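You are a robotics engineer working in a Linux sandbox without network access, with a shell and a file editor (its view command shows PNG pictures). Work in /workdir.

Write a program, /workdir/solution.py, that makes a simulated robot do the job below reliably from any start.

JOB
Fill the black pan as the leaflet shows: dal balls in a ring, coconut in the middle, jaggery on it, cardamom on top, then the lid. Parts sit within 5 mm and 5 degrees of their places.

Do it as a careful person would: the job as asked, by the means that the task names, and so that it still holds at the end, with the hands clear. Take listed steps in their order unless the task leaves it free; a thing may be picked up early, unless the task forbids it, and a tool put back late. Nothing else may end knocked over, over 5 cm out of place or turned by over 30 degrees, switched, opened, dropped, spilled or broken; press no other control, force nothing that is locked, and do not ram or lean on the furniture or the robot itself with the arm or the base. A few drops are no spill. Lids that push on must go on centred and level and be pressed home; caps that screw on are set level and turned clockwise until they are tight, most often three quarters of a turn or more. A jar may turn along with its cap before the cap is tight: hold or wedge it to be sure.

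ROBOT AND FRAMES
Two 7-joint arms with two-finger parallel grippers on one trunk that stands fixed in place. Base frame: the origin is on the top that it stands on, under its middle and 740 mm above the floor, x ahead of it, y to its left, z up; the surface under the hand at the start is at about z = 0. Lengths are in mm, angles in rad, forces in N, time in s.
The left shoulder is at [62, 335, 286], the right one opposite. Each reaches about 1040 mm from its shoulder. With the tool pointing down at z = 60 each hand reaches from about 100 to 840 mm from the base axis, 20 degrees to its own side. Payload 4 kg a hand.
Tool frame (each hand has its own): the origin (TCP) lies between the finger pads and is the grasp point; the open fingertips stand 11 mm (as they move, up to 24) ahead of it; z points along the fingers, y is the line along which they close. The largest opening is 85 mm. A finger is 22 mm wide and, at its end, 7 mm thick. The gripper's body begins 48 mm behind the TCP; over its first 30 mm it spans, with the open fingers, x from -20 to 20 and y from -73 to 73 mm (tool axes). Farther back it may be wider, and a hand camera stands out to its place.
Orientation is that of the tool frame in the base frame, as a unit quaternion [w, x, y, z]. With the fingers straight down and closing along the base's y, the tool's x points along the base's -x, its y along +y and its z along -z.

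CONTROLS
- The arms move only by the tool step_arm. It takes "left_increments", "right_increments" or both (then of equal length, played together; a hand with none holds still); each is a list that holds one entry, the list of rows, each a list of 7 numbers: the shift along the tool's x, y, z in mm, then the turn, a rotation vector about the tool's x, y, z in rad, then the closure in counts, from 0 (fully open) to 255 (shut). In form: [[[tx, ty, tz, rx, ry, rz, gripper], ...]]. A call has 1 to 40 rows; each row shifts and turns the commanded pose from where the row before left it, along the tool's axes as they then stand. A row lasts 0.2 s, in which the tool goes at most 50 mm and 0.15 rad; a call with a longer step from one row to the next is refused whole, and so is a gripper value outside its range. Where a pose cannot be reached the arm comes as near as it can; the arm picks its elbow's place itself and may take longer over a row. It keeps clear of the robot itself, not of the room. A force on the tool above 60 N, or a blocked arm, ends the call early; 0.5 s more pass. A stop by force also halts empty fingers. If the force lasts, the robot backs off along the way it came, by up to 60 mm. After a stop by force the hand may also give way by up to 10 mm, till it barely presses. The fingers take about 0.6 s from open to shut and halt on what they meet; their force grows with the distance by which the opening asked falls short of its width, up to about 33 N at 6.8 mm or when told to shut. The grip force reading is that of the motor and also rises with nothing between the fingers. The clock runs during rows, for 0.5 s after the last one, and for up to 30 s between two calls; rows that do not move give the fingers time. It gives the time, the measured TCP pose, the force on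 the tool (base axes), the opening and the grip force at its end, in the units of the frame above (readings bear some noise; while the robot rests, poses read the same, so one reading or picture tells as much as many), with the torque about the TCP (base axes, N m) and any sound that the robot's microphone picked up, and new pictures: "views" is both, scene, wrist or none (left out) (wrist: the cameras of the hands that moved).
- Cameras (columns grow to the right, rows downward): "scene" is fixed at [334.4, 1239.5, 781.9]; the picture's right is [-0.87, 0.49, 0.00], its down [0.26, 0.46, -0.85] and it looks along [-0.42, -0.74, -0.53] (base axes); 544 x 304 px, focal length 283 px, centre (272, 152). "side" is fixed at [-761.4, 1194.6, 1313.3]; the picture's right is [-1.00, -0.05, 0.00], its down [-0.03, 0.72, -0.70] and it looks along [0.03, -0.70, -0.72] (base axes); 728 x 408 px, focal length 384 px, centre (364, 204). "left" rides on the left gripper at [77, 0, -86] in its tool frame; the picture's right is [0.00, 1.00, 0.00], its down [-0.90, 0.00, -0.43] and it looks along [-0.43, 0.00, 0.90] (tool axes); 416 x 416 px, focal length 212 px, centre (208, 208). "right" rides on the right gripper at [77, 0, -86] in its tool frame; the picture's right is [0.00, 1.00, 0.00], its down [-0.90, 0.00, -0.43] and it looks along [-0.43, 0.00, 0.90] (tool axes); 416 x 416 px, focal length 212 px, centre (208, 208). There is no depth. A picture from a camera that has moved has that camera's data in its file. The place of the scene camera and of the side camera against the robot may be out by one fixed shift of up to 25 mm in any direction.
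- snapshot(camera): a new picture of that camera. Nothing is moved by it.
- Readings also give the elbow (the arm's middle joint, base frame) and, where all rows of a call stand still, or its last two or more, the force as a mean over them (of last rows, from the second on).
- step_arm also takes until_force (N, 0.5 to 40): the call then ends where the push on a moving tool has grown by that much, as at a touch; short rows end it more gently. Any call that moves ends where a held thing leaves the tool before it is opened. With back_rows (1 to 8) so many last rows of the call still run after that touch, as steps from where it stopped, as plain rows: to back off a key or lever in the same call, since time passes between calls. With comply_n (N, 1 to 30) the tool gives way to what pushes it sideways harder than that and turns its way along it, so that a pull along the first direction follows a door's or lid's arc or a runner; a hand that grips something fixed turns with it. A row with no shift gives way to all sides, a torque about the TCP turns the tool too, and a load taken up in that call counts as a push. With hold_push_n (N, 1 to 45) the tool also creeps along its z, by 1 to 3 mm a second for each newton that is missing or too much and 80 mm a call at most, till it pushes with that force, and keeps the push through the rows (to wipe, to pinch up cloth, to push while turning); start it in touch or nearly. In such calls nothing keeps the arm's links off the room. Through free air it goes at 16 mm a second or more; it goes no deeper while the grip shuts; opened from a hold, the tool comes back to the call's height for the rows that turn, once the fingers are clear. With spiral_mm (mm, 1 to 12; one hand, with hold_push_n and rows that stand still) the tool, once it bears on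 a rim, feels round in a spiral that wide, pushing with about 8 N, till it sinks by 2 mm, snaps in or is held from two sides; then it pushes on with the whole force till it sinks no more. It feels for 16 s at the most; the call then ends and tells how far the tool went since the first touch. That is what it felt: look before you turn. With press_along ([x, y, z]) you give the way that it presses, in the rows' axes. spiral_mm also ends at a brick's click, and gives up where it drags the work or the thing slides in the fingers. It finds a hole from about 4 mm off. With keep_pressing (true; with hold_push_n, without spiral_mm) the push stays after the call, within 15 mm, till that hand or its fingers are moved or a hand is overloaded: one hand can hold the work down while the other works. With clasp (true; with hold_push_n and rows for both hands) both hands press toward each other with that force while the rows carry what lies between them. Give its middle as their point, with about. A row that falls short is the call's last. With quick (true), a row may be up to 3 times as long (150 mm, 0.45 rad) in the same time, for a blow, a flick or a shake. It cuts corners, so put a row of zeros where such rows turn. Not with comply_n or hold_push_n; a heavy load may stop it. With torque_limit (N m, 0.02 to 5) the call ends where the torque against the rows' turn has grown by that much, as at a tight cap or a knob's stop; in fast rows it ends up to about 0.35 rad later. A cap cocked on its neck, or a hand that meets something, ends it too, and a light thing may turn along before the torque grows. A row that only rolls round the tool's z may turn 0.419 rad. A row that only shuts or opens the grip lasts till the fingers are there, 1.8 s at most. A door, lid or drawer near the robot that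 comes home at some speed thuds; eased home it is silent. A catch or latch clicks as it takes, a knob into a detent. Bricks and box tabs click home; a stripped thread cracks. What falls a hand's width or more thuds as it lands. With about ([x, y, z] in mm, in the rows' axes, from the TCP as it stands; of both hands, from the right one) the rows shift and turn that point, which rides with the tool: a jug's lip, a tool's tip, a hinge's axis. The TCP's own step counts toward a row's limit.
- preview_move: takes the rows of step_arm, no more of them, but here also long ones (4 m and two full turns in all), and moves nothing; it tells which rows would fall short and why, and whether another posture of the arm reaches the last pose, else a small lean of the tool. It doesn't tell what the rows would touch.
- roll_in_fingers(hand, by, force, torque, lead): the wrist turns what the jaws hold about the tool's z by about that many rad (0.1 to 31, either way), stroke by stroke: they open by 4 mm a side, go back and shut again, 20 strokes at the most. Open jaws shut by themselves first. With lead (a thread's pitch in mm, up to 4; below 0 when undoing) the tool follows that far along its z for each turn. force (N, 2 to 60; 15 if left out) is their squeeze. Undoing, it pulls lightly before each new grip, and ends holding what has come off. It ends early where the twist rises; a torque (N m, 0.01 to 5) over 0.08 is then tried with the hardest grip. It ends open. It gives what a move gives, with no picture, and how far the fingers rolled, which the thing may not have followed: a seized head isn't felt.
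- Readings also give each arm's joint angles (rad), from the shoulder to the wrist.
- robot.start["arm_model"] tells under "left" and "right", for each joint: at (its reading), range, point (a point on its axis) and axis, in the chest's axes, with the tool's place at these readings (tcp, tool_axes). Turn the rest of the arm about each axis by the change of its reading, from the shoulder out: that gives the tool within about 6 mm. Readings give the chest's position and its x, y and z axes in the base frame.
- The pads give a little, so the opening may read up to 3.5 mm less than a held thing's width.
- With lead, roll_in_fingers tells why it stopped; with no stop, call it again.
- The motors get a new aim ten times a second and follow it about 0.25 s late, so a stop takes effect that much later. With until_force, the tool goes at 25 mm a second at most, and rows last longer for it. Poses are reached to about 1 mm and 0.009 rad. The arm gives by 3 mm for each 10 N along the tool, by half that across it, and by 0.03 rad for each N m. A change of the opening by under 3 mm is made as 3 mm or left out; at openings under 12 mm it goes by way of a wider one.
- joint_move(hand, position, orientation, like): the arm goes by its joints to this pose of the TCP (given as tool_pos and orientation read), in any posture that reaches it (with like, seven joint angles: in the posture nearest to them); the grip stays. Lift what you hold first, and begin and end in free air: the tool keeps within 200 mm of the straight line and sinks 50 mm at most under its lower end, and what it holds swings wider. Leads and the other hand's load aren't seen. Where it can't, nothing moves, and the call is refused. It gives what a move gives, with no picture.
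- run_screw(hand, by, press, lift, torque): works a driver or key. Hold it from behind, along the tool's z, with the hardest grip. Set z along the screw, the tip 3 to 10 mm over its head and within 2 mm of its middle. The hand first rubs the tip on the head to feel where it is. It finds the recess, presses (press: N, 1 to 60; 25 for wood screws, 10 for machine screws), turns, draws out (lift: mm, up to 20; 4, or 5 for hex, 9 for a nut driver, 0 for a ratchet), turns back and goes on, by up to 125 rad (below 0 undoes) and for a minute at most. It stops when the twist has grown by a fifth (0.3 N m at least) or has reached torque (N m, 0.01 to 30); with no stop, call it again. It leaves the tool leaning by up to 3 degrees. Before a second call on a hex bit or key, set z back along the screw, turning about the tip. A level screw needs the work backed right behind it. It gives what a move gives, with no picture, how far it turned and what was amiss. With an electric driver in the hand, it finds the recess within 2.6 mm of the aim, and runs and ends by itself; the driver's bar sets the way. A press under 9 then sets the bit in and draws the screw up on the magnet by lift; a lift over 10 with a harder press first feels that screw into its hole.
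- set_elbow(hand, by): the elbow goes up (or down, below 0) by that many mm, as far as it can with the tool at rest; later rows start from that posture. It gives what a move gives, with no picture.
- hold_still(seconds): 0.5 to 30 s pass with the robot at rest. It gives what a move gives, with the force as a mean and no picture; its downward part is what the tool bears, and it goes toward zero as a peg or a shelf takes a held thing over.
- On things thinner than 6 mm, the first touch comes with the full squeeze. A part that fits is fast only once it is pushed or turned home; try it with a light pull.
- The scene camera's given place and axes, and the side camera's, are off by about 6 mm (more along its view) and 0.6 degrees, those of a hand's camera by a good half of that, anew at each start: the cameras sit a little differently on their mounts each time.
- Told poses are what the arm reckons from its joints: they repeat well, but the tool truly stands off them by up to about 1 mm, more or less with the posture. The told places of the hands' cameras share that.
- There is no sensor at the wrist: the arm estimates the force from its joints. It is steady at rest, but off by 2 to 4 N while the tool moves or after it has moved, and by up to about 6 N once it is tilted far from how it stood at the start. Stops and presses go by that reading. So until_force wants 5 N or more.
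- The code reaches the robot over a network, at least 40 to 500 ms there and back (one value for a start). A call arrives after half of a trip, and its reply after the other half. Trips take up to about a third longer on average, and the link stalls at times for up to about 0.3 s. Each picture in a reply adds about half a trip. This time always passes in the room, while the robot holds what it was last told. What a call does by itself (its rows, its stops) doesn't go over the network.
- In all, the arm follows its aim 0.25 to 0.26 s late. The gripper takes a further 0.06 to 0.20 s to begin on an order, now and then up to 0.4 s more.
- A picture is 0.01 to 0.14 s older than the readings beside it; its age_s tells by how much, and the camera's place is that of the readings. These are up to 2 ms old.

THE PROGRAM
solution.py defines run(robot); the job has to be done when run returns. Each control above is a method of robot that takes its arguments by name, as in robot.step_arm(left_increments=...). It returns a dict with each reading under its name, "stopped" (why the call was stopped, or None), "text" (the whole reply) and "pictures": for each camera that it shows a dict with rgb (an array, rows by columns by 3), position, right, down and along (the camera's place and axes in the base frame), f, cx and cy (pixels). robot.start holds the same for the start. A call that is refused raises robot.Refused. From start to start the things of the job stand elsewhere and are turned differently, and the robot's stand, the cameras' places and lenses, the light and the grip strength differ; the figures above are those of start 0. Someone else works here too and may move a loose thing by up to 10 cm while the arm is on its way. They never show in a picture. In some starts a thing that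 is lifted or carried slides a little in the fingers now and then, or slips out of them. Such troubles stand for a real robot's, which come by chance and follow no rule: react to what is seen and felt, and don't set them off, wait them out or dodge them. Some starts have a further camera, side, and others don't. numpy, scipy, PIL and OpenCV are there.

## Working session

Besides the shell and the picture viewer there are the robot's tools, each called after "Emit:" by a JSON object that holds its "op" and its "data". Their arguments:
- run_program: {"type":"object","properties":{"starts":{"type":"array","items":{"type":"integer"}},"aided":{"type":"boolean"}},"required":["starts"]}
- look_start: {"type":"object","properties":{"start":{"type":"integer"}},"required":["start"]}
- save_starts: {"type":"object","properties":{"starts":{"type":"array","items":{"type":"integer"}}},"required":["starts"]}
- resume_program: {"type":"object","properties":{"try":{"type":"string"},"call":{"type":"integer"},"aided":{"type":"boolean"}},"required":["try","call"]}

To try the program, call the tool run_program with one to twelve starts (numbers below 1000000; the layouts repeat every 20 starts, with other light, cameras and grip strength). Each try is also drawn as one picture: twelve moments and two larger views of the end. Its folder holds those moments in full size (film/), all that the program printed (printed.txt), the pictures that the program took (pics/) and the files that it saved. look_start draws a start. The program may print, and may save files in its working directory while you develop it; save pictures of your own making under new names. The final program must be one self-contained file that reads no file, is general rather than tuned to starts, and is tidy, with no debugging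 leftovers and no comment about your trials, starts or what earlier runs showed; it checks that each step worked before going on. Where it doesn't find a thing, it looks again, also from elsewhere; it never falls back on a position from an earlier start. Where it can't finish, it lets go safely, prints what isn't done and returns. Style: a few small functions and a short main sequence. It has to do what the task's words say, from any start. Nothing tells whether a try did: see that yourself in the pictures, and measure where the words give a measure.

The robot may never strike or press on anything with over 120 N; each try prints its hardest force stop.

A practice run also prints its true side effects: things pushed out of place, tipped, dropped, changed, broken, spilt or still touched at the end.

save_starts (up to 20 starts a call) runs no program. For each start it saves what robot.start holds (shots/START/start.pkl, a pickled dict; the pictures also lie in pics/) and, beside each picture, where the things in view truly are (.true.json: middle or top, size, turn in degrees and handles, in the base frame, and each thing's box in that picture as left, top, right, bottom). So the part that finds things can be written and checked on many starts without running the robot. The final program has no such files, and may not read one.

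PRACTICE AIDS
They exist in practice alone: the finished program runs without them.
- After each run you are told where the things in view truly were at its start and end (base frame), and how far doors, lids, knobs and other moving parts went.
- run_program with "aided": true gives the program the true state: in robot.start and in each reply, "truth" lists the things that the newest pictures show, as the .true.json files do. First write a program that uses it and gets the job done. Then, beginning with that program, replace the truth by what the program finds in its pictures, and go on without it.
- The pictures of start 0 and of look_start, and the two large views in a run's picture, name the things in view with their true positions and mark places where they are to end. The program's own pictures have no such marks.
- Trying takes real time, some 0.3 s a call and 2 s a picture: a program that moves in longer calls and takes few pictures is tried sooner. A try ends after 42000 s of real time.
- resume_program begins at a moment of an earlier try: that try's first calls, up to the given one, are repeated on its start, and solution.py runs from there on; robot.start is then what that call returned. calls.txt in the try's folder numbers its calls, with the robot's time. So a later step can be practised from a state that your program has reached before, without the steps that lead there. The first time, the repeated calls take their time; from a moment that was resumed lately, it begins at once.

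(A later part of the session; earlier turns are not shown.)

```bash
cd /workdir && wc -l dev/*.py && cat dev/core.py | sed -n 1,420p
```

```text
    27 dev/a.py
    16 dev/b.py
     7 dev/c.py
    15 dev/card.py
   111 dev/collect.py
   770 dev/core.py
    10 dev/data.py
     8 dev/ed.py
     7 dev/gr.py
    23 dev/leaf.py
    56 dev/leaf2.py
    60 dev/lib.py
    54 dev/lib2.py
    68 dev/lidpart.py
    38 dev/mainpart.py
    14 dev/off.py
   123 dev/podpart.py
   145 dev/see.py
    14 dev/sheet.py
    14 dev/show.py
    23 dev/t1.py
    11 dev/t10.py
    25 dev/t11.py
     7 dev/t12.py
    23 dev/t13.py
    16 dev/t14.py
    22 dev/t15.py
    15 dev/t16.py
     6 dev/t17.py
    34 dev/t2.py
    14 dev/t3.py
    32 dev/t4.py
    25 dev/t5.py
    37 dev/t6.py
    28 dev/t7.py
    30 dev/t8.py
    14 dev/t9.py
    37 dev/tail_r.py
    28 dev/tail_v.py
    68 dev/trace.py
  2075 total
"""Fill the black pan: six dal balls in a ring, coconut, jaggery, cardamom, then the lid.

Everything is found with the hand cameras, which are first calibrated on the pan's rim.
Lengths are in mm and angles in rad, in the base frame.
"""
from collections import Counter
from itertools import chain, product
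from types import SimpleNamespace

import cv2
import numpy as np
from scipy.optimize import least_squares
from scipy.spatial.transform import Rotation

rad, norm, PI = np.radians, np.linalg.norm, np.pi

# The leaflet's layout, about the pan's middle and from the direction of its handle.
RING_RADIUS, RING_TURN, POD_TURN = 69, rad(-15), rad(-45)
STEPS = ['ball'] * 6 + ['coconut', 'jaggery', 'cardamom', 'lid']

# Shapes are lists of (radius, height) rings.
PAN_RIM, PAN_FLOOR = [(114.7, 49.5)], 4.9
LID_RIM, LID_SEAT, KNOB_GRIP = [(120.5, 10.5)], 42.5, 68
TRAY_HALF, TRAY_FLOOR, TRAY_WALL, TRAY_STAND = np.array([120., 150.]), 4.2, 12.5, np.array([-74.5, -105])
POD_LENGTH, POD_WIDTH, POD_AHEAD = 21, 9, 20.5
PARTS = {  # the grip is only just under the width: the food is soft
    'ball': SimpleNamespace(width=45, height=33, grip=42.2, tips=3.8, shape=[
        (22.5 * np.cos(a), 16 + 16.5 * np.sin(a)) for a in np.linspace(-1, 1.3, 9)]),
    'coconut': SimpleNamespace(width=54, height=20, grip=47.9, tips=2.8, shape=[(26.5, 1), (26.5, 17)]),
    'jaggery': SimpleNamespace(width=42, height=22, grip=38.2, tips=2.5, shape=[(20.3, 1), (16.3, 21)]),
}
NEAR, NEAR_ENOUGH = 3.2, 4.4  # measured miss allowed for a part just set down, and for one that was accepted


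class Trouble(Exception):
    """A step cannot be finished."""


# ---------------------------------------------------------------- geometry

def rot(*vector):
    return Rotation.from_rotvec(vector).as_matrix()


def unit(angle):
    return np.stack([np.cos(angle), np.sin(angle)], -1)


def turned(xy, angle):
    return np.asarray(xy)[..., :2] @ rot(0, 0, angle)[:2, :2].T


def at(xy, z):
    xy = np.asarray(xy, float)[..., :2]
    return np.concatenate([xy, np.broadcast_to(z, xy.shape[:-1])[..., None]], -1)


def apart(a, b):
    return norm(np.asarray(a)[..., :2] - np.asarray(b)[..., :2], axis=-1)


def wrap(angle, middle=0., period=2 * PI):
    return (angle - middle + period / 2) % period - period / 2 + middle


def ramp(value, zero, one):
    return np.clip((value - zero) / (one - zero), 0, 1)


def grid(xs, ys):
    return np.stack(np.meshgrid(xs, ys, indexing='ij'), -1)


DOWN = np.diag([-1., 1, -1])
ROUND = unit(np.linspace(0, 2 * PI, 72, endpoint=False))
TABLE = grid(np.arange(100, 620, 2.), np.arange(-640, 680, 2.))


def frame(yaw, tilt=(0, 0)):
    """Tool axes: fingers down, tilted, then turned about the vertical."""
    return rot(0, 0, yaw) @ rot(*tilt, 0) @ DOWN


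def tilt_of(axes, yaw):
    return Rotation.from_matrix(rot(0, 0, -yaw) @ axes @ DOWN).as_rotvec()[:2]


def tip(opening):
    """How far the fingertips stand ahead of the TCP."""
    return 11 + (np.sqrt(57.15 ** 2 - (37.7 - (85 - opening) / 2) ** 2) - 43) * 13 / 14.1


# ---------------------------------------------------------------- the hands

class Hand:
    def __init__(self, robot, name):
        self.robot, self.name = robot, name
        self.side = 1 if name == 'left' else -1
        self.shoulder = np.array([60, 330 * self.side, 286.])
        self.opening, self.yaw = 85, 0
        self.mount, self.floor_colour = np.zeros(6), np.full(3, 70.)
        self.read(robot.start)

    def read(self, reply):
        self.pos = np.array(reply[self.name + '_tool_pos'], float)
        self.axes = Rotation.from_quat(np.roll(reply[self.name + '_orientation'], -1)).as_matrix()
        m = self.axes @ DOWN
        self.yaw = wrap(np.arctan2(m[1, 0] - m[0, 1], m[0, 0] + m[1, 1]), self.yaw)
        self.tilt = tilt_of(self.axes, self.yaw)
        self.crooked = abs(reply[self.name + '_joint angles'][2]) > .3
        self.width = reply[self.name + '_grip_width']
        self.holding = reply[self.name + '_gripper_force'] > .25

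    def bearing(self, pos):
        return np.arctan2(pos[1] - self.shoulder[1], pos[0] - self.shoulder[0])

    def twist(self, yaw, pos):
        """The last joint's angle, from one end of its range."""
        return self.side * (yaw - self.bearing(pos))

    def wound(self, yaw, pos, period=2 * PI):
        """The equivalent yaw that lies best within the last joint's range."""
        return wrap(yaw, self.bearing(pos) + self.side * (period / 2 + (rad(30) if period < 4 else 0)), period)

    def leaned(self, pos, axes):
        """The axes, leaned outward as far as needed to keep the wrist off the shoulder."""
        hinge = at(unit(self.bearing(pos) + PI / 2), 0)
        for angle in np.arange(0, .6, .01):
            leaned = rot(*hinge * angle) @ axes
            if norm(pos - 309.5 * leaned[:, 2] - self.shoulder) >= 254:
                break
        return leaned

    def play(self, rows, **stops):
        closure = round(float(np.clip(255 * (1 - self.opening / 85.3), 0, 255)))
        rows = [[*map(float, row), closure] for row in rows]
        reply = self.robot.step_arm(**{self.name + '_increments': [rows]}, **stops)
        self.read(reply)
        return reply['stopped'] or ''

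    def rows_to(self, pos, yaw, tilt, step):
        start, end = np.r_[self.pos, self.yaw, self.tilt], np.r_[pos, yaw, tilt]
        count = int(max(norm((end - start)[:3]) / step, norm((end - start)[3:]) / .12)) + 1
        here, axes = self.pos, self.axes
        for pose in np.linspace(start, end, count + 1)[1:41 if norm((end - start)[3:]) < 1.6 else 12]:
            turn = Rotation.from_matrix(axes.T @ self.leaned(pose[:3], frame(pose[3], pose[4:]))).as_rotvec()
            turn *= .148 / max(norm(turn), .148)
            yield np.r_[axes.T @ (pose[:3] - here), turn]
            here, axes, self.yaw = pose[:3], axes @ rot(*turn), pose[3]

    def move(self, pos, yaw=None, tilt=(0, 0), step=40, **stops):
        """Go straight to a pose, keeping the elbow up; tell whether the hand got there."""
        yaw = self.yaw if yaw is None else yaw
        for _ in range(4 if stops else 8):
            if self.crooked and self.pos[2] > 80:
                self.read(self.robot.set_elbow(hand=self.name, by=200))
            before = self.pos, self.yaw
            stopped = self.play(self.rows_to(pos, yaw, tilt, step), **stops)
            if norm(self.pos - pos) < (1 if stopped else 2.5) and abs(self.yaw - yaw) < .1:
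                return True
            if 'limit' in stopped or 'blocked' in stopped or norm(self.pos - before[0]) + 10 * abs(self.yaw - before[1]) < 1.5:
                break
        return False

    def shift(self, rise, step=20):
        return self.move(self.pos + [0, 0, rise], self.yaw, self.tilt, step)

    def lower(self, pos, force=6):
        """Go down slowly until there or touching; tell how much height is left."""
        self.move(pos, self.yaw, self.tilt, 5, until_force=force)
        return self.pos[2] - pos[2]

    def travel(self, pos, yaw, tilt=(0, 0)):
        """Rise, cross over and come down."""
        height = max(pos[2], min(self.pos[2], 160))
        if height > self.pos[2] + 25:
            self.shift(min(height - self.pos[2], 80), 40)
        arrived = self.move(at(pos, height), yaw, tilt)
        if arrived and height > pos[2] + 1:
            arrived = self.move(pos, yaw, tilt, 30)
        return arrived

    def grip(self, opening):
        self.opening = opening
        if self.play([np.zeros(6)]):
            self.play([np.zeros(6)])

    def loaded(self):
        """Whether something is held; the force reading flickers, so it is asked more than once."""
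        for _ in range(2):
            if not self.holding:
                self.play([np.zeros(6)])
        return self.holding

    def look(self):
        return View(self.robot.snapshot(camera=self.name)['pictures'][self.name], self)

    def look_at(self, xy, height, yaw, back=50):
        """A picture with the camera this far back from being right over a point."""
        self.travel(at(xy, height) + frame(yaw) @ [back - 77, 0, 0], yaw)
        return self.look()

    def park(self):
        place = np.array([430, 520 * self.side, 320.])
        if norm(self.pos - place) > 10:
            self.travel(place, self.bearing(place) + self.side * rad(70))

    def straighten(self):
        """Take the posture with the elbow up, from which all later moves are planned."""
        wrist = self.pos + [0, 0, 309.5] - self.shoulder
        reach, yaw = norm(wrist), self.bearing(self.pos) + self.side * rad(70)
        upper = PI / 2 - np.arcsin(wrist[2] / reach) - np.arccos((421 ** 2 + reach ** 2 - 314 ** 2) / (842 * reach))
        elbow = np.arccos((reach ** 2 - 421 ** 2 - 314 ** 2) / (2 * 421 * 314))
        like = [-self.side * self.bearing(self.pos), upper, 0, elbow, 0, PI - upper - elbow, rad(110)]
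        self.yaw = yaw
        self.read(self.robot.joint_move(
            hand=self.name, position=self.pos.tolist(), like=list(map(float, like)),
            orientation=np.roll(Rotation.from_matrix(frame(yaw)).as_quat(), 1).tolist()))


# ---------------------------------------------------------------- seeing

class View:
    """A hand camera's picture: its geometry, colour maps, and what the fingers hide."""

    def __init__(self, picture, hand):
        self.picture = picture
        self.middle = np.array([picture['cx'], picture['cy']]) - .5
        self.aim(hand.mount)
        self.rgb = cv2.GaussianBlur(picture['rgb'].astype(np.float32), (0, 0), .7)
        balanced = (self.rgb * hand.floor_colour[1] / hand.floor_colour).transpose(2, 0, 1)
        r, g, b = np.log(balanced + 4)
        red, yellow = r - g, g - b
        self.maps = {
            'light': g, 'dark': -(g + b) / 2, 'pale': b - r, 'grey': ramp(r - b, .5, .2),
            'warm': (balanced[0] - balanced[2]) / 60, 'green': (balanced[1] - balanced[::2].mean(0)) / 60,
            'ball': ramp(yellow, .6, 1) * ramp(red, .6, .48) * ramp(red, .08, .2),
            'coconut': ramp(r - b, .5, .2) * ramp(g - np.log(hand.floor_colour[1] + 4), .3, .6),
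            'jaggery': ramp(red, .3, .55),
            'pod': ramp(yellow / 4 - red, .04, .24) * ramp(red, .2, .1)}
        self.hidden = np.zeros(g.shape, np.uint8)
        self.hidden[278:] = 1
        for side in (-1, 1):
            finger = [(x, side * (hand.width / 2 + y), tip(hand.width) - z)
                      for x in (-12, 12) for y, z in ((-.5, 0), (8, 0), (-.5, 40), (22, 40))]
            pixels = self.project(hand.pos + finger @ hand.axes.T).astype(np.int32)
            cv2.fillConvexPoly(self.hidden, cv2.convexHull(pixels), 1)

    def aim(self, mount):
        axes = np.array([self.picture[key] for key in ('right', 'down', 'along')])
        self.pos, self.axes = self.picture['position'] + mount[:3] @ axes, rot(*mount[3:]) @ axes

    def project(self, points):
        seen = (points - self.pos) @ self.axes.T
        return seen[..., :2] / np.maximum(seen[..., 2:], 1) * self.picture['f'] + self.middle

    def on_plane(self, pixels, z):
        rays = at((pixels - self.middle) / self.picture['f'], 1) @ self.axes
        return self.pos + rays * (z - self.pos[2]) / rays[..., 2:]

    def sample(self, name, points):
        """A map's values at a grid of points, NaN where they are not seen."""
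        image = np.where(self.hidden, np.nan, self.maps[name]).astype(np.float32)
        return cv2.remap(image, self.project(points).astype(np.float32), None, cv2.INTER_LINEAR, borderValue=np.nan)


def filtered(plan, kernel):
    return cv2.filter2D(np.nan_to_num(plan).astype(np.float32), -1, kernel, borderType=cv2.BORDER_CONSTANT)


def offsets(reach):
    span = 2. * np.arange(-(reach // 2), reach // 2 + 1)
    return grid(span, span)


def band(plan, inner, outer):
    """Mean of a top view of the table between two radii round each point."""
    radius = norm(offsets(outer), axis=-1)
    kernel = 1. * (radius >= inner) * (radius <= outer)
    seen = filtered(np.isfinite(plan), kernel)
    return filtered(plan, kernel) / np.where(seen > .35 * kernel.sum(), seen, np.nan)


def ring_score(plan, radius):
    """How well edges of either sign run round each point at this radius."""
    slope = np.nan_to_num(np.gradient(plan, axis=0) + 1j * np.gradient(plan, axis=1))
    field = slope ** 2 / (abs(slope) ** 2 + .015 ** 2)
    around = offsets(radius + 4) @ [1, 1j]
    kernel = ramp(abs(abs(around) - radius), 3, 0)
    kernel = kernel / kernel.sum() * np.exp(2j * np.angle(around))
    return filtered(field.real, kernel.real) + filtered(field.imag, kernel.imag)


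def peaks(score, least, spacing):
    score = np.nan_to_num(score)
    while score.max() > least:
        xy = TABLE[np.unravel_index(score.argmax(), score.shape)]
        yield xy
        score[apart(TABLE, xy) < spacing] = 0


def edges(view, name, points, normals, reach, either=False):
    """Offset along each normal to a map's steepest fall, and the height of that fall."""
    steps = np.linspace(-reach, reach, 41)
    profile = view.sample(name, points[:, None] + at(normals, 0)[:, None] * steps[:, None])
    span = max(1, round(14 / reach))
    fall = profile[:, :-2 * span] - profile[:, 2 * span:]
    whole = np.isfinite(fall).all(1)
    fall = np.nan_to_num(abs(fall) if either else fall)
    best = fall.max(1, keepdims=True)
    close = abs(np.arange(fall.shape[1]) - fall.argmax(1)[:, None]) <= 2 * span
    weight = np.maximum(fall - .7 * best, 0) * close + 1e-9
    return weight @ steps[span:-span] / weight.sum(1), best[:, 0] * whole


def robust_solve(rows, values, weight):
    share = weight
    for _ in range(8):
        change = np.linalg.solve(rows.T * share @ rows + 1e-3 * np.eye(rows.shape[1]), rows.T * share @ values)
        share = weight / (1 + (values - rows @ change) ** 2)
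    return change, share


def fit_round(view, name, base, shape, reaches=(9, 6, 4), least=.1, either=False):
    """Fit the outline of an upright round thing, starting from where its base is thought to be."""
    base, grown = np.array(base, float), 0
    radii, heights = np.array(shape, float).T
    for reach in reaches:
        outermost = (((ROUND @ (base - view.pos)[:2])[:, None] + radii) / (view.pos[2] - base[2] - heights)).argmax(1)
        points = base + at(ROUND * (radii[outermost, None] + grown), heights[outermost])
        offset, strength = edges(view, name, points, ROUND, reach, either)
        change, share = robust_solve(np.r_[at(ROUND, 1), [[0, 0, 1]]], np.r_[offset, -grown], np.r_[strength > least, 3.])
        base[:2] += change[:2]
        grown += change[2]
    found = points + at(ROUND * offset[:, None], 0)
    return SimpleNamespace(pos=base, grown=grown, quality=share[:-1].mean(), points=found[share[:-1] > .3])


def find_pan(view):
    plan = view.sample('dark', at(TABLE, PAN_RIM[0][1]))
    for xy in peaks(band(plan, 98, 108) - band(plan, 118, 128), .4, 100):
        fit = fit_round(view, 'dark', at(xy, 0), PAN_RIM)
        if fit.quality > .25:
            return fit


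def find_handle(view, pan):
    """Direction of the pan's handle: a dark bar with lighter table on both sides."""
    angles, radii = rad(np.arange(360.)), np.arange(155, 250, 6.)[:, None]
    beside = [view.sample('dark', at(pan[:2] + unit(angles) * radii[..., None] + unit(angles + PI / 2) * side, 42))
              for side in (-5, 5, -19, 19)]
    score = np.nansum(np.minimum(*beside[:2]) - np.maximum(*beside[2:]), 0) / len(radii)
    angle = angles[score.argmax()]
    (left, sharp_left), (right, sharp_right) = (
        edges(view, 'dark', at(pan[:2] + unit(angle) * radii + normal * 12, 42), normal + 0 * radii, 7)
        for normal in (unit(angle + PI / 2), unit(angle - PI / 2)))
    good = np.minimum(sharp_left, sharp_right) > .1
    if score.max() > .45 and good.sum() > 5:
        return angle + np.median(((left - right) / 2 / radii[:, 0])[good])


def find_tray(view):
    plan, scores = view.sample('grey', at(TABLE, 12)) - .5, {}
    for yaw in rad(np.arange(-18, 19, 6)):
        outside = (abs(turned(offsets(200), -yaw)) - TRAY_HALF).max(-1)
        inner, outer = 1. * (abs(outside + 13) < 9), 1. * (abs(outside - 12) < 8)
        scores[yaw] = filtered(plan, (inner - outer) / inner.sum())
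    yaw = max(scores, key=lambda key: scores[key].max())
    xy = next(peaks(scores[yaw], .45, 100), None)
    if xy is None:
        return None
    sides = np.repeat(unit(np.arange(4) * PI / 2), 15, 0)
    border = (sides + np.tile(np.linspace(-.8, .8, 15), 4)[:, None] * sides[:, ::-1]) * TRAY_HALF
    for reach in (14, 7, 5):
        normals, points = turned(sides, yaw), turned(border, yaw)
        offset, strength = edges(view, 'grey', at(xy + points, 12), normals, reach)
        lever = (turned(points, PI / 2) * normals).sum(1) / 100
        change, share = robust_solve(np.c_[normals, lever, np.ones(60)], offset, 1. * (strength > .08))
        xy, yaw = xy + change[:2], yaw + change[2] / 100
    return SimpleNamespace(pos=xy, yaw=yaw) if share.mean() > .35 else None


def fit_part(view, kind, base):
    if kind == 'coconut':
        return fit_round(view, 'light', base, PARTS[kind].shape[1:], (4, 3, 2.5), .03, either=True)
    rough = fit_round(view, kind, base, PARTS[kind].shape, (7, 5))
    fine = fit_round(view, 'warm', rough.pos, PARTS[kind].shape, (3.5, 3.5), .04)
    return fine if rough.quality > .3 and fine.quality > .4 else rough


def find_parts(view, kind, table):
    """Where parts of a kind stand, the clearest first."""
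    points = at(TABLE, TRAY_FLOOR + 17)
    if kind == 'coconut':
        score = ring_score(view.sample('light', points), 26) * band(view.sample('grey', points), 0, 22)
    else:
        plan = view.sample(kind, points)
        score = band(plan, 0, 16) - band(plan, 28, 34)
    fits = [fit_part(view, kind, at(xy, floor_at(table, xy))) for xy in peaks(score * within_work(table), .45, 35)]
    least = .6 if kind == 'coconut' else .4
    return [fit.pos for fit in sorted(fits, key=lambda fit: -fit.quality) if fit.quality > least and abs(fit.grown) < 4]


def find_stray(view, kind, table, region):
    """A patch of a part's colour that no upright part accounts for."""
    score = band(view.sample(kind, at(TABLE, 25)), 0, 8) * region
    for other, pos in table.loose + table.in_pan:
        score[apart(TABLE, pos) < 36 * (other == kind)] = 0
    return next(peaks(score, .8, 40), None)


def fit_toppled(views, kind, xy, floor):
    """Middle and upward axis of a part that lies anyhow, from its outlines in several views."""
    part, outlines = PARTS[kind], []
    cloud = np.concatenate([at(ROUND * radius, z - part.height / 2) for radius, z in part.shape])
    for view in views:
        mask = cv2.morphologyEx(((view.maps[kind] > .5) > view.hidden).astype(np.uint8), cv2.MORPH_OPEN, np.ones((7, 7)))
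        count, labels, _, middles = cv2.connectedComponentsWithStats(mask)
        if count > 1:
            nearest = 1 + apart(middles[1:], view.project(at(xy, 25))).argmin()
```

```bash
cd /workdir && cat dev/core.py | sed -n 420,900p
```

```text
            nearest = 1 + apart(middles[1:], view.project(at(xy, 25))).argmin()
            outlines.append((view, (np.argwhere(labels == nearest)[:, ::-1] @ ROUND.T).max(0)))
    if len(outlines) < 2:
        return None

    def misfit(x):
        points = x[:3] + cloud @ rot(*x[3:], 0).T
        gaps = [(view.project(points) @ ROUND.T).max(0) - outline for view, outline in outlines]
        return np.concatenate(gaps + [np.full(8, points[:, 2].min() - floor - 1)])
    best = min((least_squares(misfit, np.r_[xy, 25, tilt * direction], loss='soft_l1', x_scale=[1, 1, 1, .05, .05], max_nfev=25)
                for tilt in (.4, 1.5, 2.8) for direction in ROUND[::18]), key=lambda fit: fit.cost)
    axis = rot(*best.x[3:], 0)[:, 2]
    if kind != 'jaggery':
        axis = axis * np.sign(axis[2])
    if apart(best.x, xy) < 30 and np.median(abs(best.fun)) < 2.5:
        return SimpleNamespace(pos=best.x[:3], tilt=np.arccos(axis[2]), towards=np.arctan2(axis[1], axis[0]))


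def fit_pod(view, xy, floor):
    """The cardamom's middle and the direction of its long axis, from its green patch."""
    around = grid(*[np.arange(-22, 22.1, .4)] * 2)
    green = np.nan_to_num(view.sample('pod', at(xy[:2] + around, floor + 4)))
    count, labels, stats, _ = cv2.connectedComponentsWithStats((green > .3).astype(np.uint8))
    if count < 2:
        return None
    weight = green * (labels == 1 + stats[1:, cv2.CC_STAT_AREA].argmax())
    middle = (around * weight[..., None]).sum((0, 1)) / weight.sum()
    moment = (((around - middle) @ [1, 1j]) ** 2 * weight).sum()
    if 35 < weight.sum() * .4 ** 2 < 260:
        return SimpleNamespace(pos=at(xy[:2] + middle, floor), axis=np.angle(moment) / 2)


def find_pod(view, table):
    plan = view.sample('pod', at(TABLE, TRAY_FLOOR + 4))
    for xy in peaks((band(plan, 0, 4) - band(plan, 14, 20)) * within_work(table), .3, 30):
        pod = fit_pod(view, xy, floor_at(table, xy))
        if pod:
            return pod


def find_lid(view):
    """The lid on the table: a black knob in the middle of a steel ring."""
    plan = view.sample('dark', at(TABLE, 62))
    for xy in peaks(band(plan, 0, 12) - band(plan, 26, 32), .4, 40):
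        fit = fit_round(view, 'pale', at(xy, 0), LID_RIM, least=.05)
        if fit.quality > .4 and abs(fit.grown) < 4:
            return fit.pos


# ---------------------------------------------------------------- what is known of the table

def on_tray(table, xy):
    return turned(np.asarray(xy)[..., :2] - table.tray.pos, -table.tray.yaw)


def from_tray(table, xy):
    return table.tray.pos + turned(xy, table.tray.yaw)


def within_work(table):
    """Where parts are looked for: not on the leaflet behind the work, nor in what stands beside the tray."""
    x, y = np.moveaxis(on_tray(table, TABLE), -1, 0)
    return (x < TRAY_HALF[0] + 45) & (y > -TRAY_HALF[1] - 30) | (apart(TABLE, table.pan) < 120)


def floor_at(table, xy):
    if apart(xy, table.pan) < PAN_RIM[0][0]:
        return PAN_FLOOR
    return TRAY_FLOOR if (abs(on_tray(table, xy)) < TRAY_HALF).all() else 0.


def place_of(table, step):
    """Where the base of this step's part belongs."""
    if step < 6:
        return at(table.pan + RING_RADIUS * unit(table.handle + RING_TURN + step * PI / 3), PAN_FLOOR)
    return at(table.pan, PAN_FLOOR + sum(PARTS[kind].height for kind in STEPS[6:step]))


def obstacles(table, besides):
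    """Points on the tops of all that the hand must miss, leaving out the part at `besides`."""
    line = np.linspace(-1, 1, 120)[:, None]
    frame_line = np.concatenate([side + line * side[::-1] for side in unit(np.arange(4) * PI / 2)])
    points = [at(from_tray(table, frame_line * (TRAY_HALF - inset)), TRAY_WALL) for inset in (0, 4.5)]
    points.append(at(from_tray(table, TRAY_STAND + 14.5 * ROUND), 17))
    points += [at(from_tray(table, line * [150, 0] - [0, TRAY_HALF[1] + gap]), z) for gap, z in ((37, 80), (65, 115))]
    points += [at(table.pan + radius * ROUND, z) for radius, z in ((100, 8), (107, 28), (114, 50), (118, 50))]
    points.append(at(table.pan + unit(table.handle) * (195 + 75 * line), 55))
    for kind, pos in table.loose + table.in_pan:
        if apart(pos, besides) > 12:
            points += [pos + at(ROUND * radius, z + 3) for radius, z in PARTS[kind].shape[::2]]
    return np.concatenate(points)


def room(points, tips, axes, opening):
    """The least gap between the hand, with its fingertips at `tips`, and the points."""
    x, y, z = ((points - tips) @ axes).T
    depth = np.interp(-z, [35, 36, 84, 85], [11, 19.5, 19.5, 38])
    span = np.minimum(opening / 2 + np.interp(-z, [0, 12, 37, 50, 88], [7, 8, 20, 31, 50]), 73)
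    camera = np.max([abs(x - 77) - 25, abs(y) - 25, z + 80], 0)
    return min(np.max([abs(x) - depth, abs(y) - span, z], 0).min(), camera.min())


def best_yaw(hand, table, tips, opening, besides, tilt=None, extra=lambda yaw: 0):
    """The yaw that leaves the fingers room, keeps them level and turns the wrist least."""
    points = obstacles(table, besides)

    def cost(yaw):
        axes = hand.leaned(tips + [0, 0, 20], frame(yaw)) if tilt is None else frame(yaw, tilt)
        gap = min(room(points, tips, axes, opening), 8)
        return 20 * abs(axes[2, 1]) + abs(hand.twist(yaw, tips) - rad(70)) - gap + extra(yaw)
    return min(hand.bearing(tips) + hand.side * rad(np.arange(25, 336, 10)), key=cost)


# ---------------------------------------------------------------- looking about

def locate_pan(hand, table):
    for xy in (table.pan, (400, -120), (400, 200), (300, 50)):
        fit = find_pan(hand.look_at(xy, 280, hand.wound(rad(-45), xy, PI)))
        if fit:
            table.pan = fit.pos[:2]
            return
    raise Trouble('the pan was not found')


def solve_mount(views, rims, pan):
    """The camera's offset on its mount that makes all views agree on the rim; and their misfit."""
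    radius, height = PAN_RIM[0]

    def misfit(x):
        for view in views:
            view.aim(x[:6])
        gaps = [apart(view.on_plane(rim, height), x[6:8]) - x[8] for view, rim in zip(views, rims)]
        return np.concatenate(gaps + [x[:3] / 3, x[3:6] / .006, [(x[8] - radius) / .7]])
    best = least_squares(misfit, np.r_[np.zeros(6), pan, radius], loss='soft_l1', f_scale=.5, x_scale='jac')
    return best.x[:6], np.percentile(abs(misfit(best.x)), 90)


def calibrate(hand, table):
    """Find the camera's true place from four views of the rim, and its colour cast from the pan's floor."""
    for _ in range(4):
        locate_pan(hand, table)
        views = [hand.look_at(table.pan, height, hand.bearing(table.pan) + hand.side * rad(turn), back)
                 for turn, height, back in ((270, 200, 50), (200, 110, 40), (110, 200, 50), (35, 110, 40))]
        fits = [find_pan(view) for view in views]
        if not all(fits):
            continue
        mount, misfit = solve_mount(views, [view.project(fit.points) for view, fit in zip(views, fits)], table.pan)
        if misfit < 1.2 and norm(mount[:3]) < 20:
            floor = views[0].project(at(table.pan + offsets(50), PAN_FLOOR)).astype(int)
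            hand.mount, hand.floor_colour = mount, views[0].rgb[floor[..., 1], floor[..., 0]].mean((0, 1))
            return
    raise Trouble(f'the {hand.name} camera could not be calibrated')


def inspect_pan(hand, table):
    """Look into the pan from above and measure where it and its handle are."""
    for attempt in range(5):
        view = hand.look_at(table.pan, 190, hand.wound(table.handle - rad(80), table.pan, PI))
        fit = find_pan(view)
        if not fit:
            locate_pan(hand, table)
            continue
        moved, table.pan = apart(fit.pos, table.pan), fit.pos[:2]
        handle = find_handle(view, table.pan)
        table.handle = table.handle + rad(70) if handle is None else handle
        if handle is not None and moved < 25:
            return view
    raise Trouble('the pan and its handle were not seen clearly')


def survey_pan(hand, table):
    """Note what stands upright in the pan and what lies there toppled."""
    view = inspect_pan(hand, table)
    table.in_pan = [(kind, pos) for kind in PARTS for pos in find_parts(view, kind, table)
                    if 20 * (kind != 'ball') <= apart(pos, table.pan) < 110]
    for step, name, reaches in ((6, 'light', (14, 7, 3)), (7, 'jaggery', (14, 7, 4))):
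        kind, place = STEPS[step], place_of(table, step)
        fit = fit_round(view, name, place, PARTS[kind].shape[step == 6:], reaches)
        if fit.quality > .45 and abs(fit.grown) < 3.5 and apart(fit.pos, place) < 20:
            table.in_pan.append((kind, fit_part(view, kind, fit.pos).pos if step == 7 else fit.pos))
    missing = [kind for kind in PARTS if sum(k == kind for k, _ in table.in_pan) < min(table.taken[kind], STEPS.count(kind))]
    strays = [(kind, find_stray(view, kind, table, apart(TABLE, table.pan) < 106)) for kind in missing]
    table.strays = [(kind, xy) for kind, xy in strays if xy is not None]
    return view


def miss(table, step):
    """How far this step's part is from its place."""
    return min([apart(pos, place_of(table, step)) for kind, pos in table.in_pan if kind == STEPS[step]], default=np.inf)


def tray_views(hand, table):
    """Views of the tray and the table round it, each from another place."""
    for shift, height, turn in (((10, 0), 240, 45), ((0, -50), 200, 100), ((0, 70), 240, 200), ((-90, 60), 280, 290)):
        xy = table.tray.pos + shift
        view = hand.look_at(xy, height, hand.bearing(xy) + hand.side * rad(turn), 70)
        table.tray = find_tray(view) or table.tray
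        table.loose = [(kind, pos) for kind in PARTS for pos in find_parts(view, kind, table)
                       if apart(pos, table.pan) > 120]
        yield view


def locate_tray(hand, table):
    for shift in ((0, -300), (0, -420), (60, -200), (-80, -300)):
        xy = table.pan + shift
        table.tray = find_tray(hand.look_at(xy, 280, hand.bearing(xy) + hand.side * rad(45), 70))
        if table.tray:
            return
    raise Trouble('the tray was not found')


# ---------------------------------------------------------------- the round parts

def grasp(hand, pos, widths):
    """Go down round a thing, close to one width after another until it is felt, and lift it."""
    opening = hand.opening
    if hand.lower(pos) < 2.5:
        for width in widths:
            hand.grip(width)
            if hand.loaded():
                break
    hand.move(at(hand.pos, max(pos[2] + 40, 92)), hand.yaw, hand.tilt, 20)
    if hand.opening < opening and hand.loaded():
        return True
    hand.grip(opening)
    return False


def pick(hand, table, kind, base, squeeze=0.):
    """Look closely and take an upright part gently; tell whether it came along."""
    part = PARTS[kind]
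    hand.opening = part.width + (9 if apart(base, table.pan) < 120 else 14)
    yaw = best_yaw(hand, table, base + [0, 0, part.tips], hand.opening, base)
    axes = hand.leaned(base + [0, 0, 25], frame(yaw))
    to_tcp = [0, 0, part.tips + 11 * abs(axes[2, 0]) / 2] - axes[:, 2] * tip(part.grip)
    if not hand.travel(base + to_tcp + [0, 0, 58], yaw, tilt_of(axes, yaw)):
        return False
    fit = fit_part(hand.look(), kind, base)
    if fit.quality < .3 or apart(fit.pos, base) > 8:
        return False
    hand.move(fit.pos + to_tcp + [0, 0, 50], yaw, hand.tilt)
    return grasp(hand, fit.pos + to_tcp, [part.grip - squeeze])


def set_aside(hand, table, ahead, height, pitch=0.):
    """Lay what is held on a free spot of the tray, pitched about the line between the fingers.

    Its middle is `ahead` of the TCP and is let go at `height` over the tray's floor.
    """
    spots = from_tray(table, grid([40, -10, 80], [108, 55, 0, -55]).reshape(-1, 2))
    spot = max(spots, key=lambda xy: min([apart(xy, pos) for _, pos in table.loose] + [70]))
    yaw = hand.bearing(spot) + hand.side * rad(120)
    target = at(spot, TRAY_FLOOR + height) - ahead * frame(yaw, (0, pitch))[:, 2]
    hand.travel(at(target, 110), yaw, (0, pitch))
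    hand.lower(target)
    hand.grip(hand.width + 8)
    hand.shift(70)


def set_upright(hand, table, kind, xy):
    """Study a part from three sides; if it has toppled, move it to the tray and stand it up."""
    part, floor = PARTS[kind], floor_at(table, xy)
    views = [hand.look_at(xy, 140, hand.bearing(xy) + hand.side * rad(turn), back)
             for turn, back in ((50, 90), (170, 90), (290, 90))]
    lying = fit_toppled(views, kind, xy, floor)
    if lying is None or (lying.tilt < rad(15) and not table.strays):
        return False
    tips = at(lying.pos, max(lying.pos[2] - 10, floor + part.tips))
    hand.opening = part.width + 10
    yaw = best_yaw(hand, table, tips, hand.opening, tips,
                   extra=lambda yaw: 25 * np.sin(lying.tilt) * abs(wrap(yaw - lying.towards - PI)))
    hand.travel(at(tips, 110), yaw)
    if grasp(hand, tips + [0, 0, tip(part.grip)], [part.grip, part.grip - 3.5]):
        ahead = tip(part.grip) - (lying.pos[2] - tips[2])
        set_aside(hand, table, ahead, part.width / 2 + 2, min(lying.tilt, rad(64)))
    return True


def choose_part(hand, table, step):
    """The part for this step: one that stands astray in the pan, else one from the tray."""
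    kind, place = STEPS[step], place_of(table, step)
    taken = np.array([place_of(table, other) for other in range(6) if other != step])
    astray = [pos for k, pos in table.in_pan if k == kind and apart(taken, pos).min() > 15]
    if astray:
        return min(astray, key=lambda pos: apart(pos, place))
    for view in tray_views(hand, table):
        found = [pos for k, pos in table.loose if k == kind]
        if found:
            return max(found, key=lambda pos: pos[1]) if kind == 'ball' else found[0]
        off_tray = (abs(on_tray(table, TABLE)) > TRAY_HALF + 10).any(-1)
        region = within_work(table) & (TABLE[..., 1] < table.pan[1]) & (off_tray | (kind != 'coconut'))
        xy = find_stray(view, kind, table, region)
        if xy is not None:
            table.strays = [(kind, xy)]
            set_upright(hand, table, kind, xy)
            break
    return None


def pan_stands_still(hand, table):
    """Look past what is held; if the pan has been moved, note its new place."""
    fit = find_pan(hand.look())
    if not fit or apart(fit.pos, table.pan) < 4:
        return True
    table.in_pan = [(kind, pos + at(fit.pos[:2] - table.pan, 0)) for kind, pos in table.in_pan]
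    table.pan = fit.pos[:2]
    return False


def put(hand, table, step, source):
    """Carry the held part low to its place and set it down."""
    part, tilt, lean = PARTS[STEPS[step]], hand.tilt, abs(hand.axes[2, 0])
    for _ in range(3):
        tips = place_of(table, step) + [0, 0, part.tips + 11 * lean / 2 + .6]
        yaw = best_yaw(hand, table, tips, part.width + 6, source, tilt)
        target = tips - frame(yaw, tilt)[:, 2] * tip(part.grip)
        hand.travel(at(target, max(hand.pos[2], target[2] + 40)), yaw, tilt)
        if pan_stands_still(hand, table):
            break
    if hand.loaded() and hand.lower(target) > 12:
        hand.move(at(hand.pos, 115), hand.yaw, hand.tilt, 20)
        return set_aside(hand, table, 0, tip(part.grip) + part.tips + 2)
    hand.grip(part.width + 6)
    hand.move(at(hand.pos, 115), hand.yaw, hand.tilt, 20)


def fill(hand, table):
    """Put in balls, coconut and jaggery, checking all of them after each one."""
    tries, slips, step = [0] * 8, [0] * 8, None
    while True:
        view = survey_pan(hand, table)
        step = next((other for other in range(8)
                     if miss(table, other) > (NEAR if other == step and tries[step] < 3 else NEAR_ENOUGH)), None)
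        if step is None:
            return view
        table.step, kind = step, STEPS[step]
        tries[step] += 1
        if tries[step] > 10:
            raise Trouble(f'the {kind} could not be brought to its place')
        if table.strays and tries[step] % 3 and set_upright(hand, table, *table.strays[0]):
            continue
        base = choose_part(hand, table, step)
        if base is None:
            continue
        if kind == 'jaggery' and tries[step] > 1 and base[2] < 10 and set_upright(hand, table, kind, base[:2]):
            continue
        if pick(hand, table, kind, base, min(.4 * slips[step], 1.2)):
            table.taken[kind] += 1
            put(hand, table, step, base)
        else:
            slips[step] += 1
```

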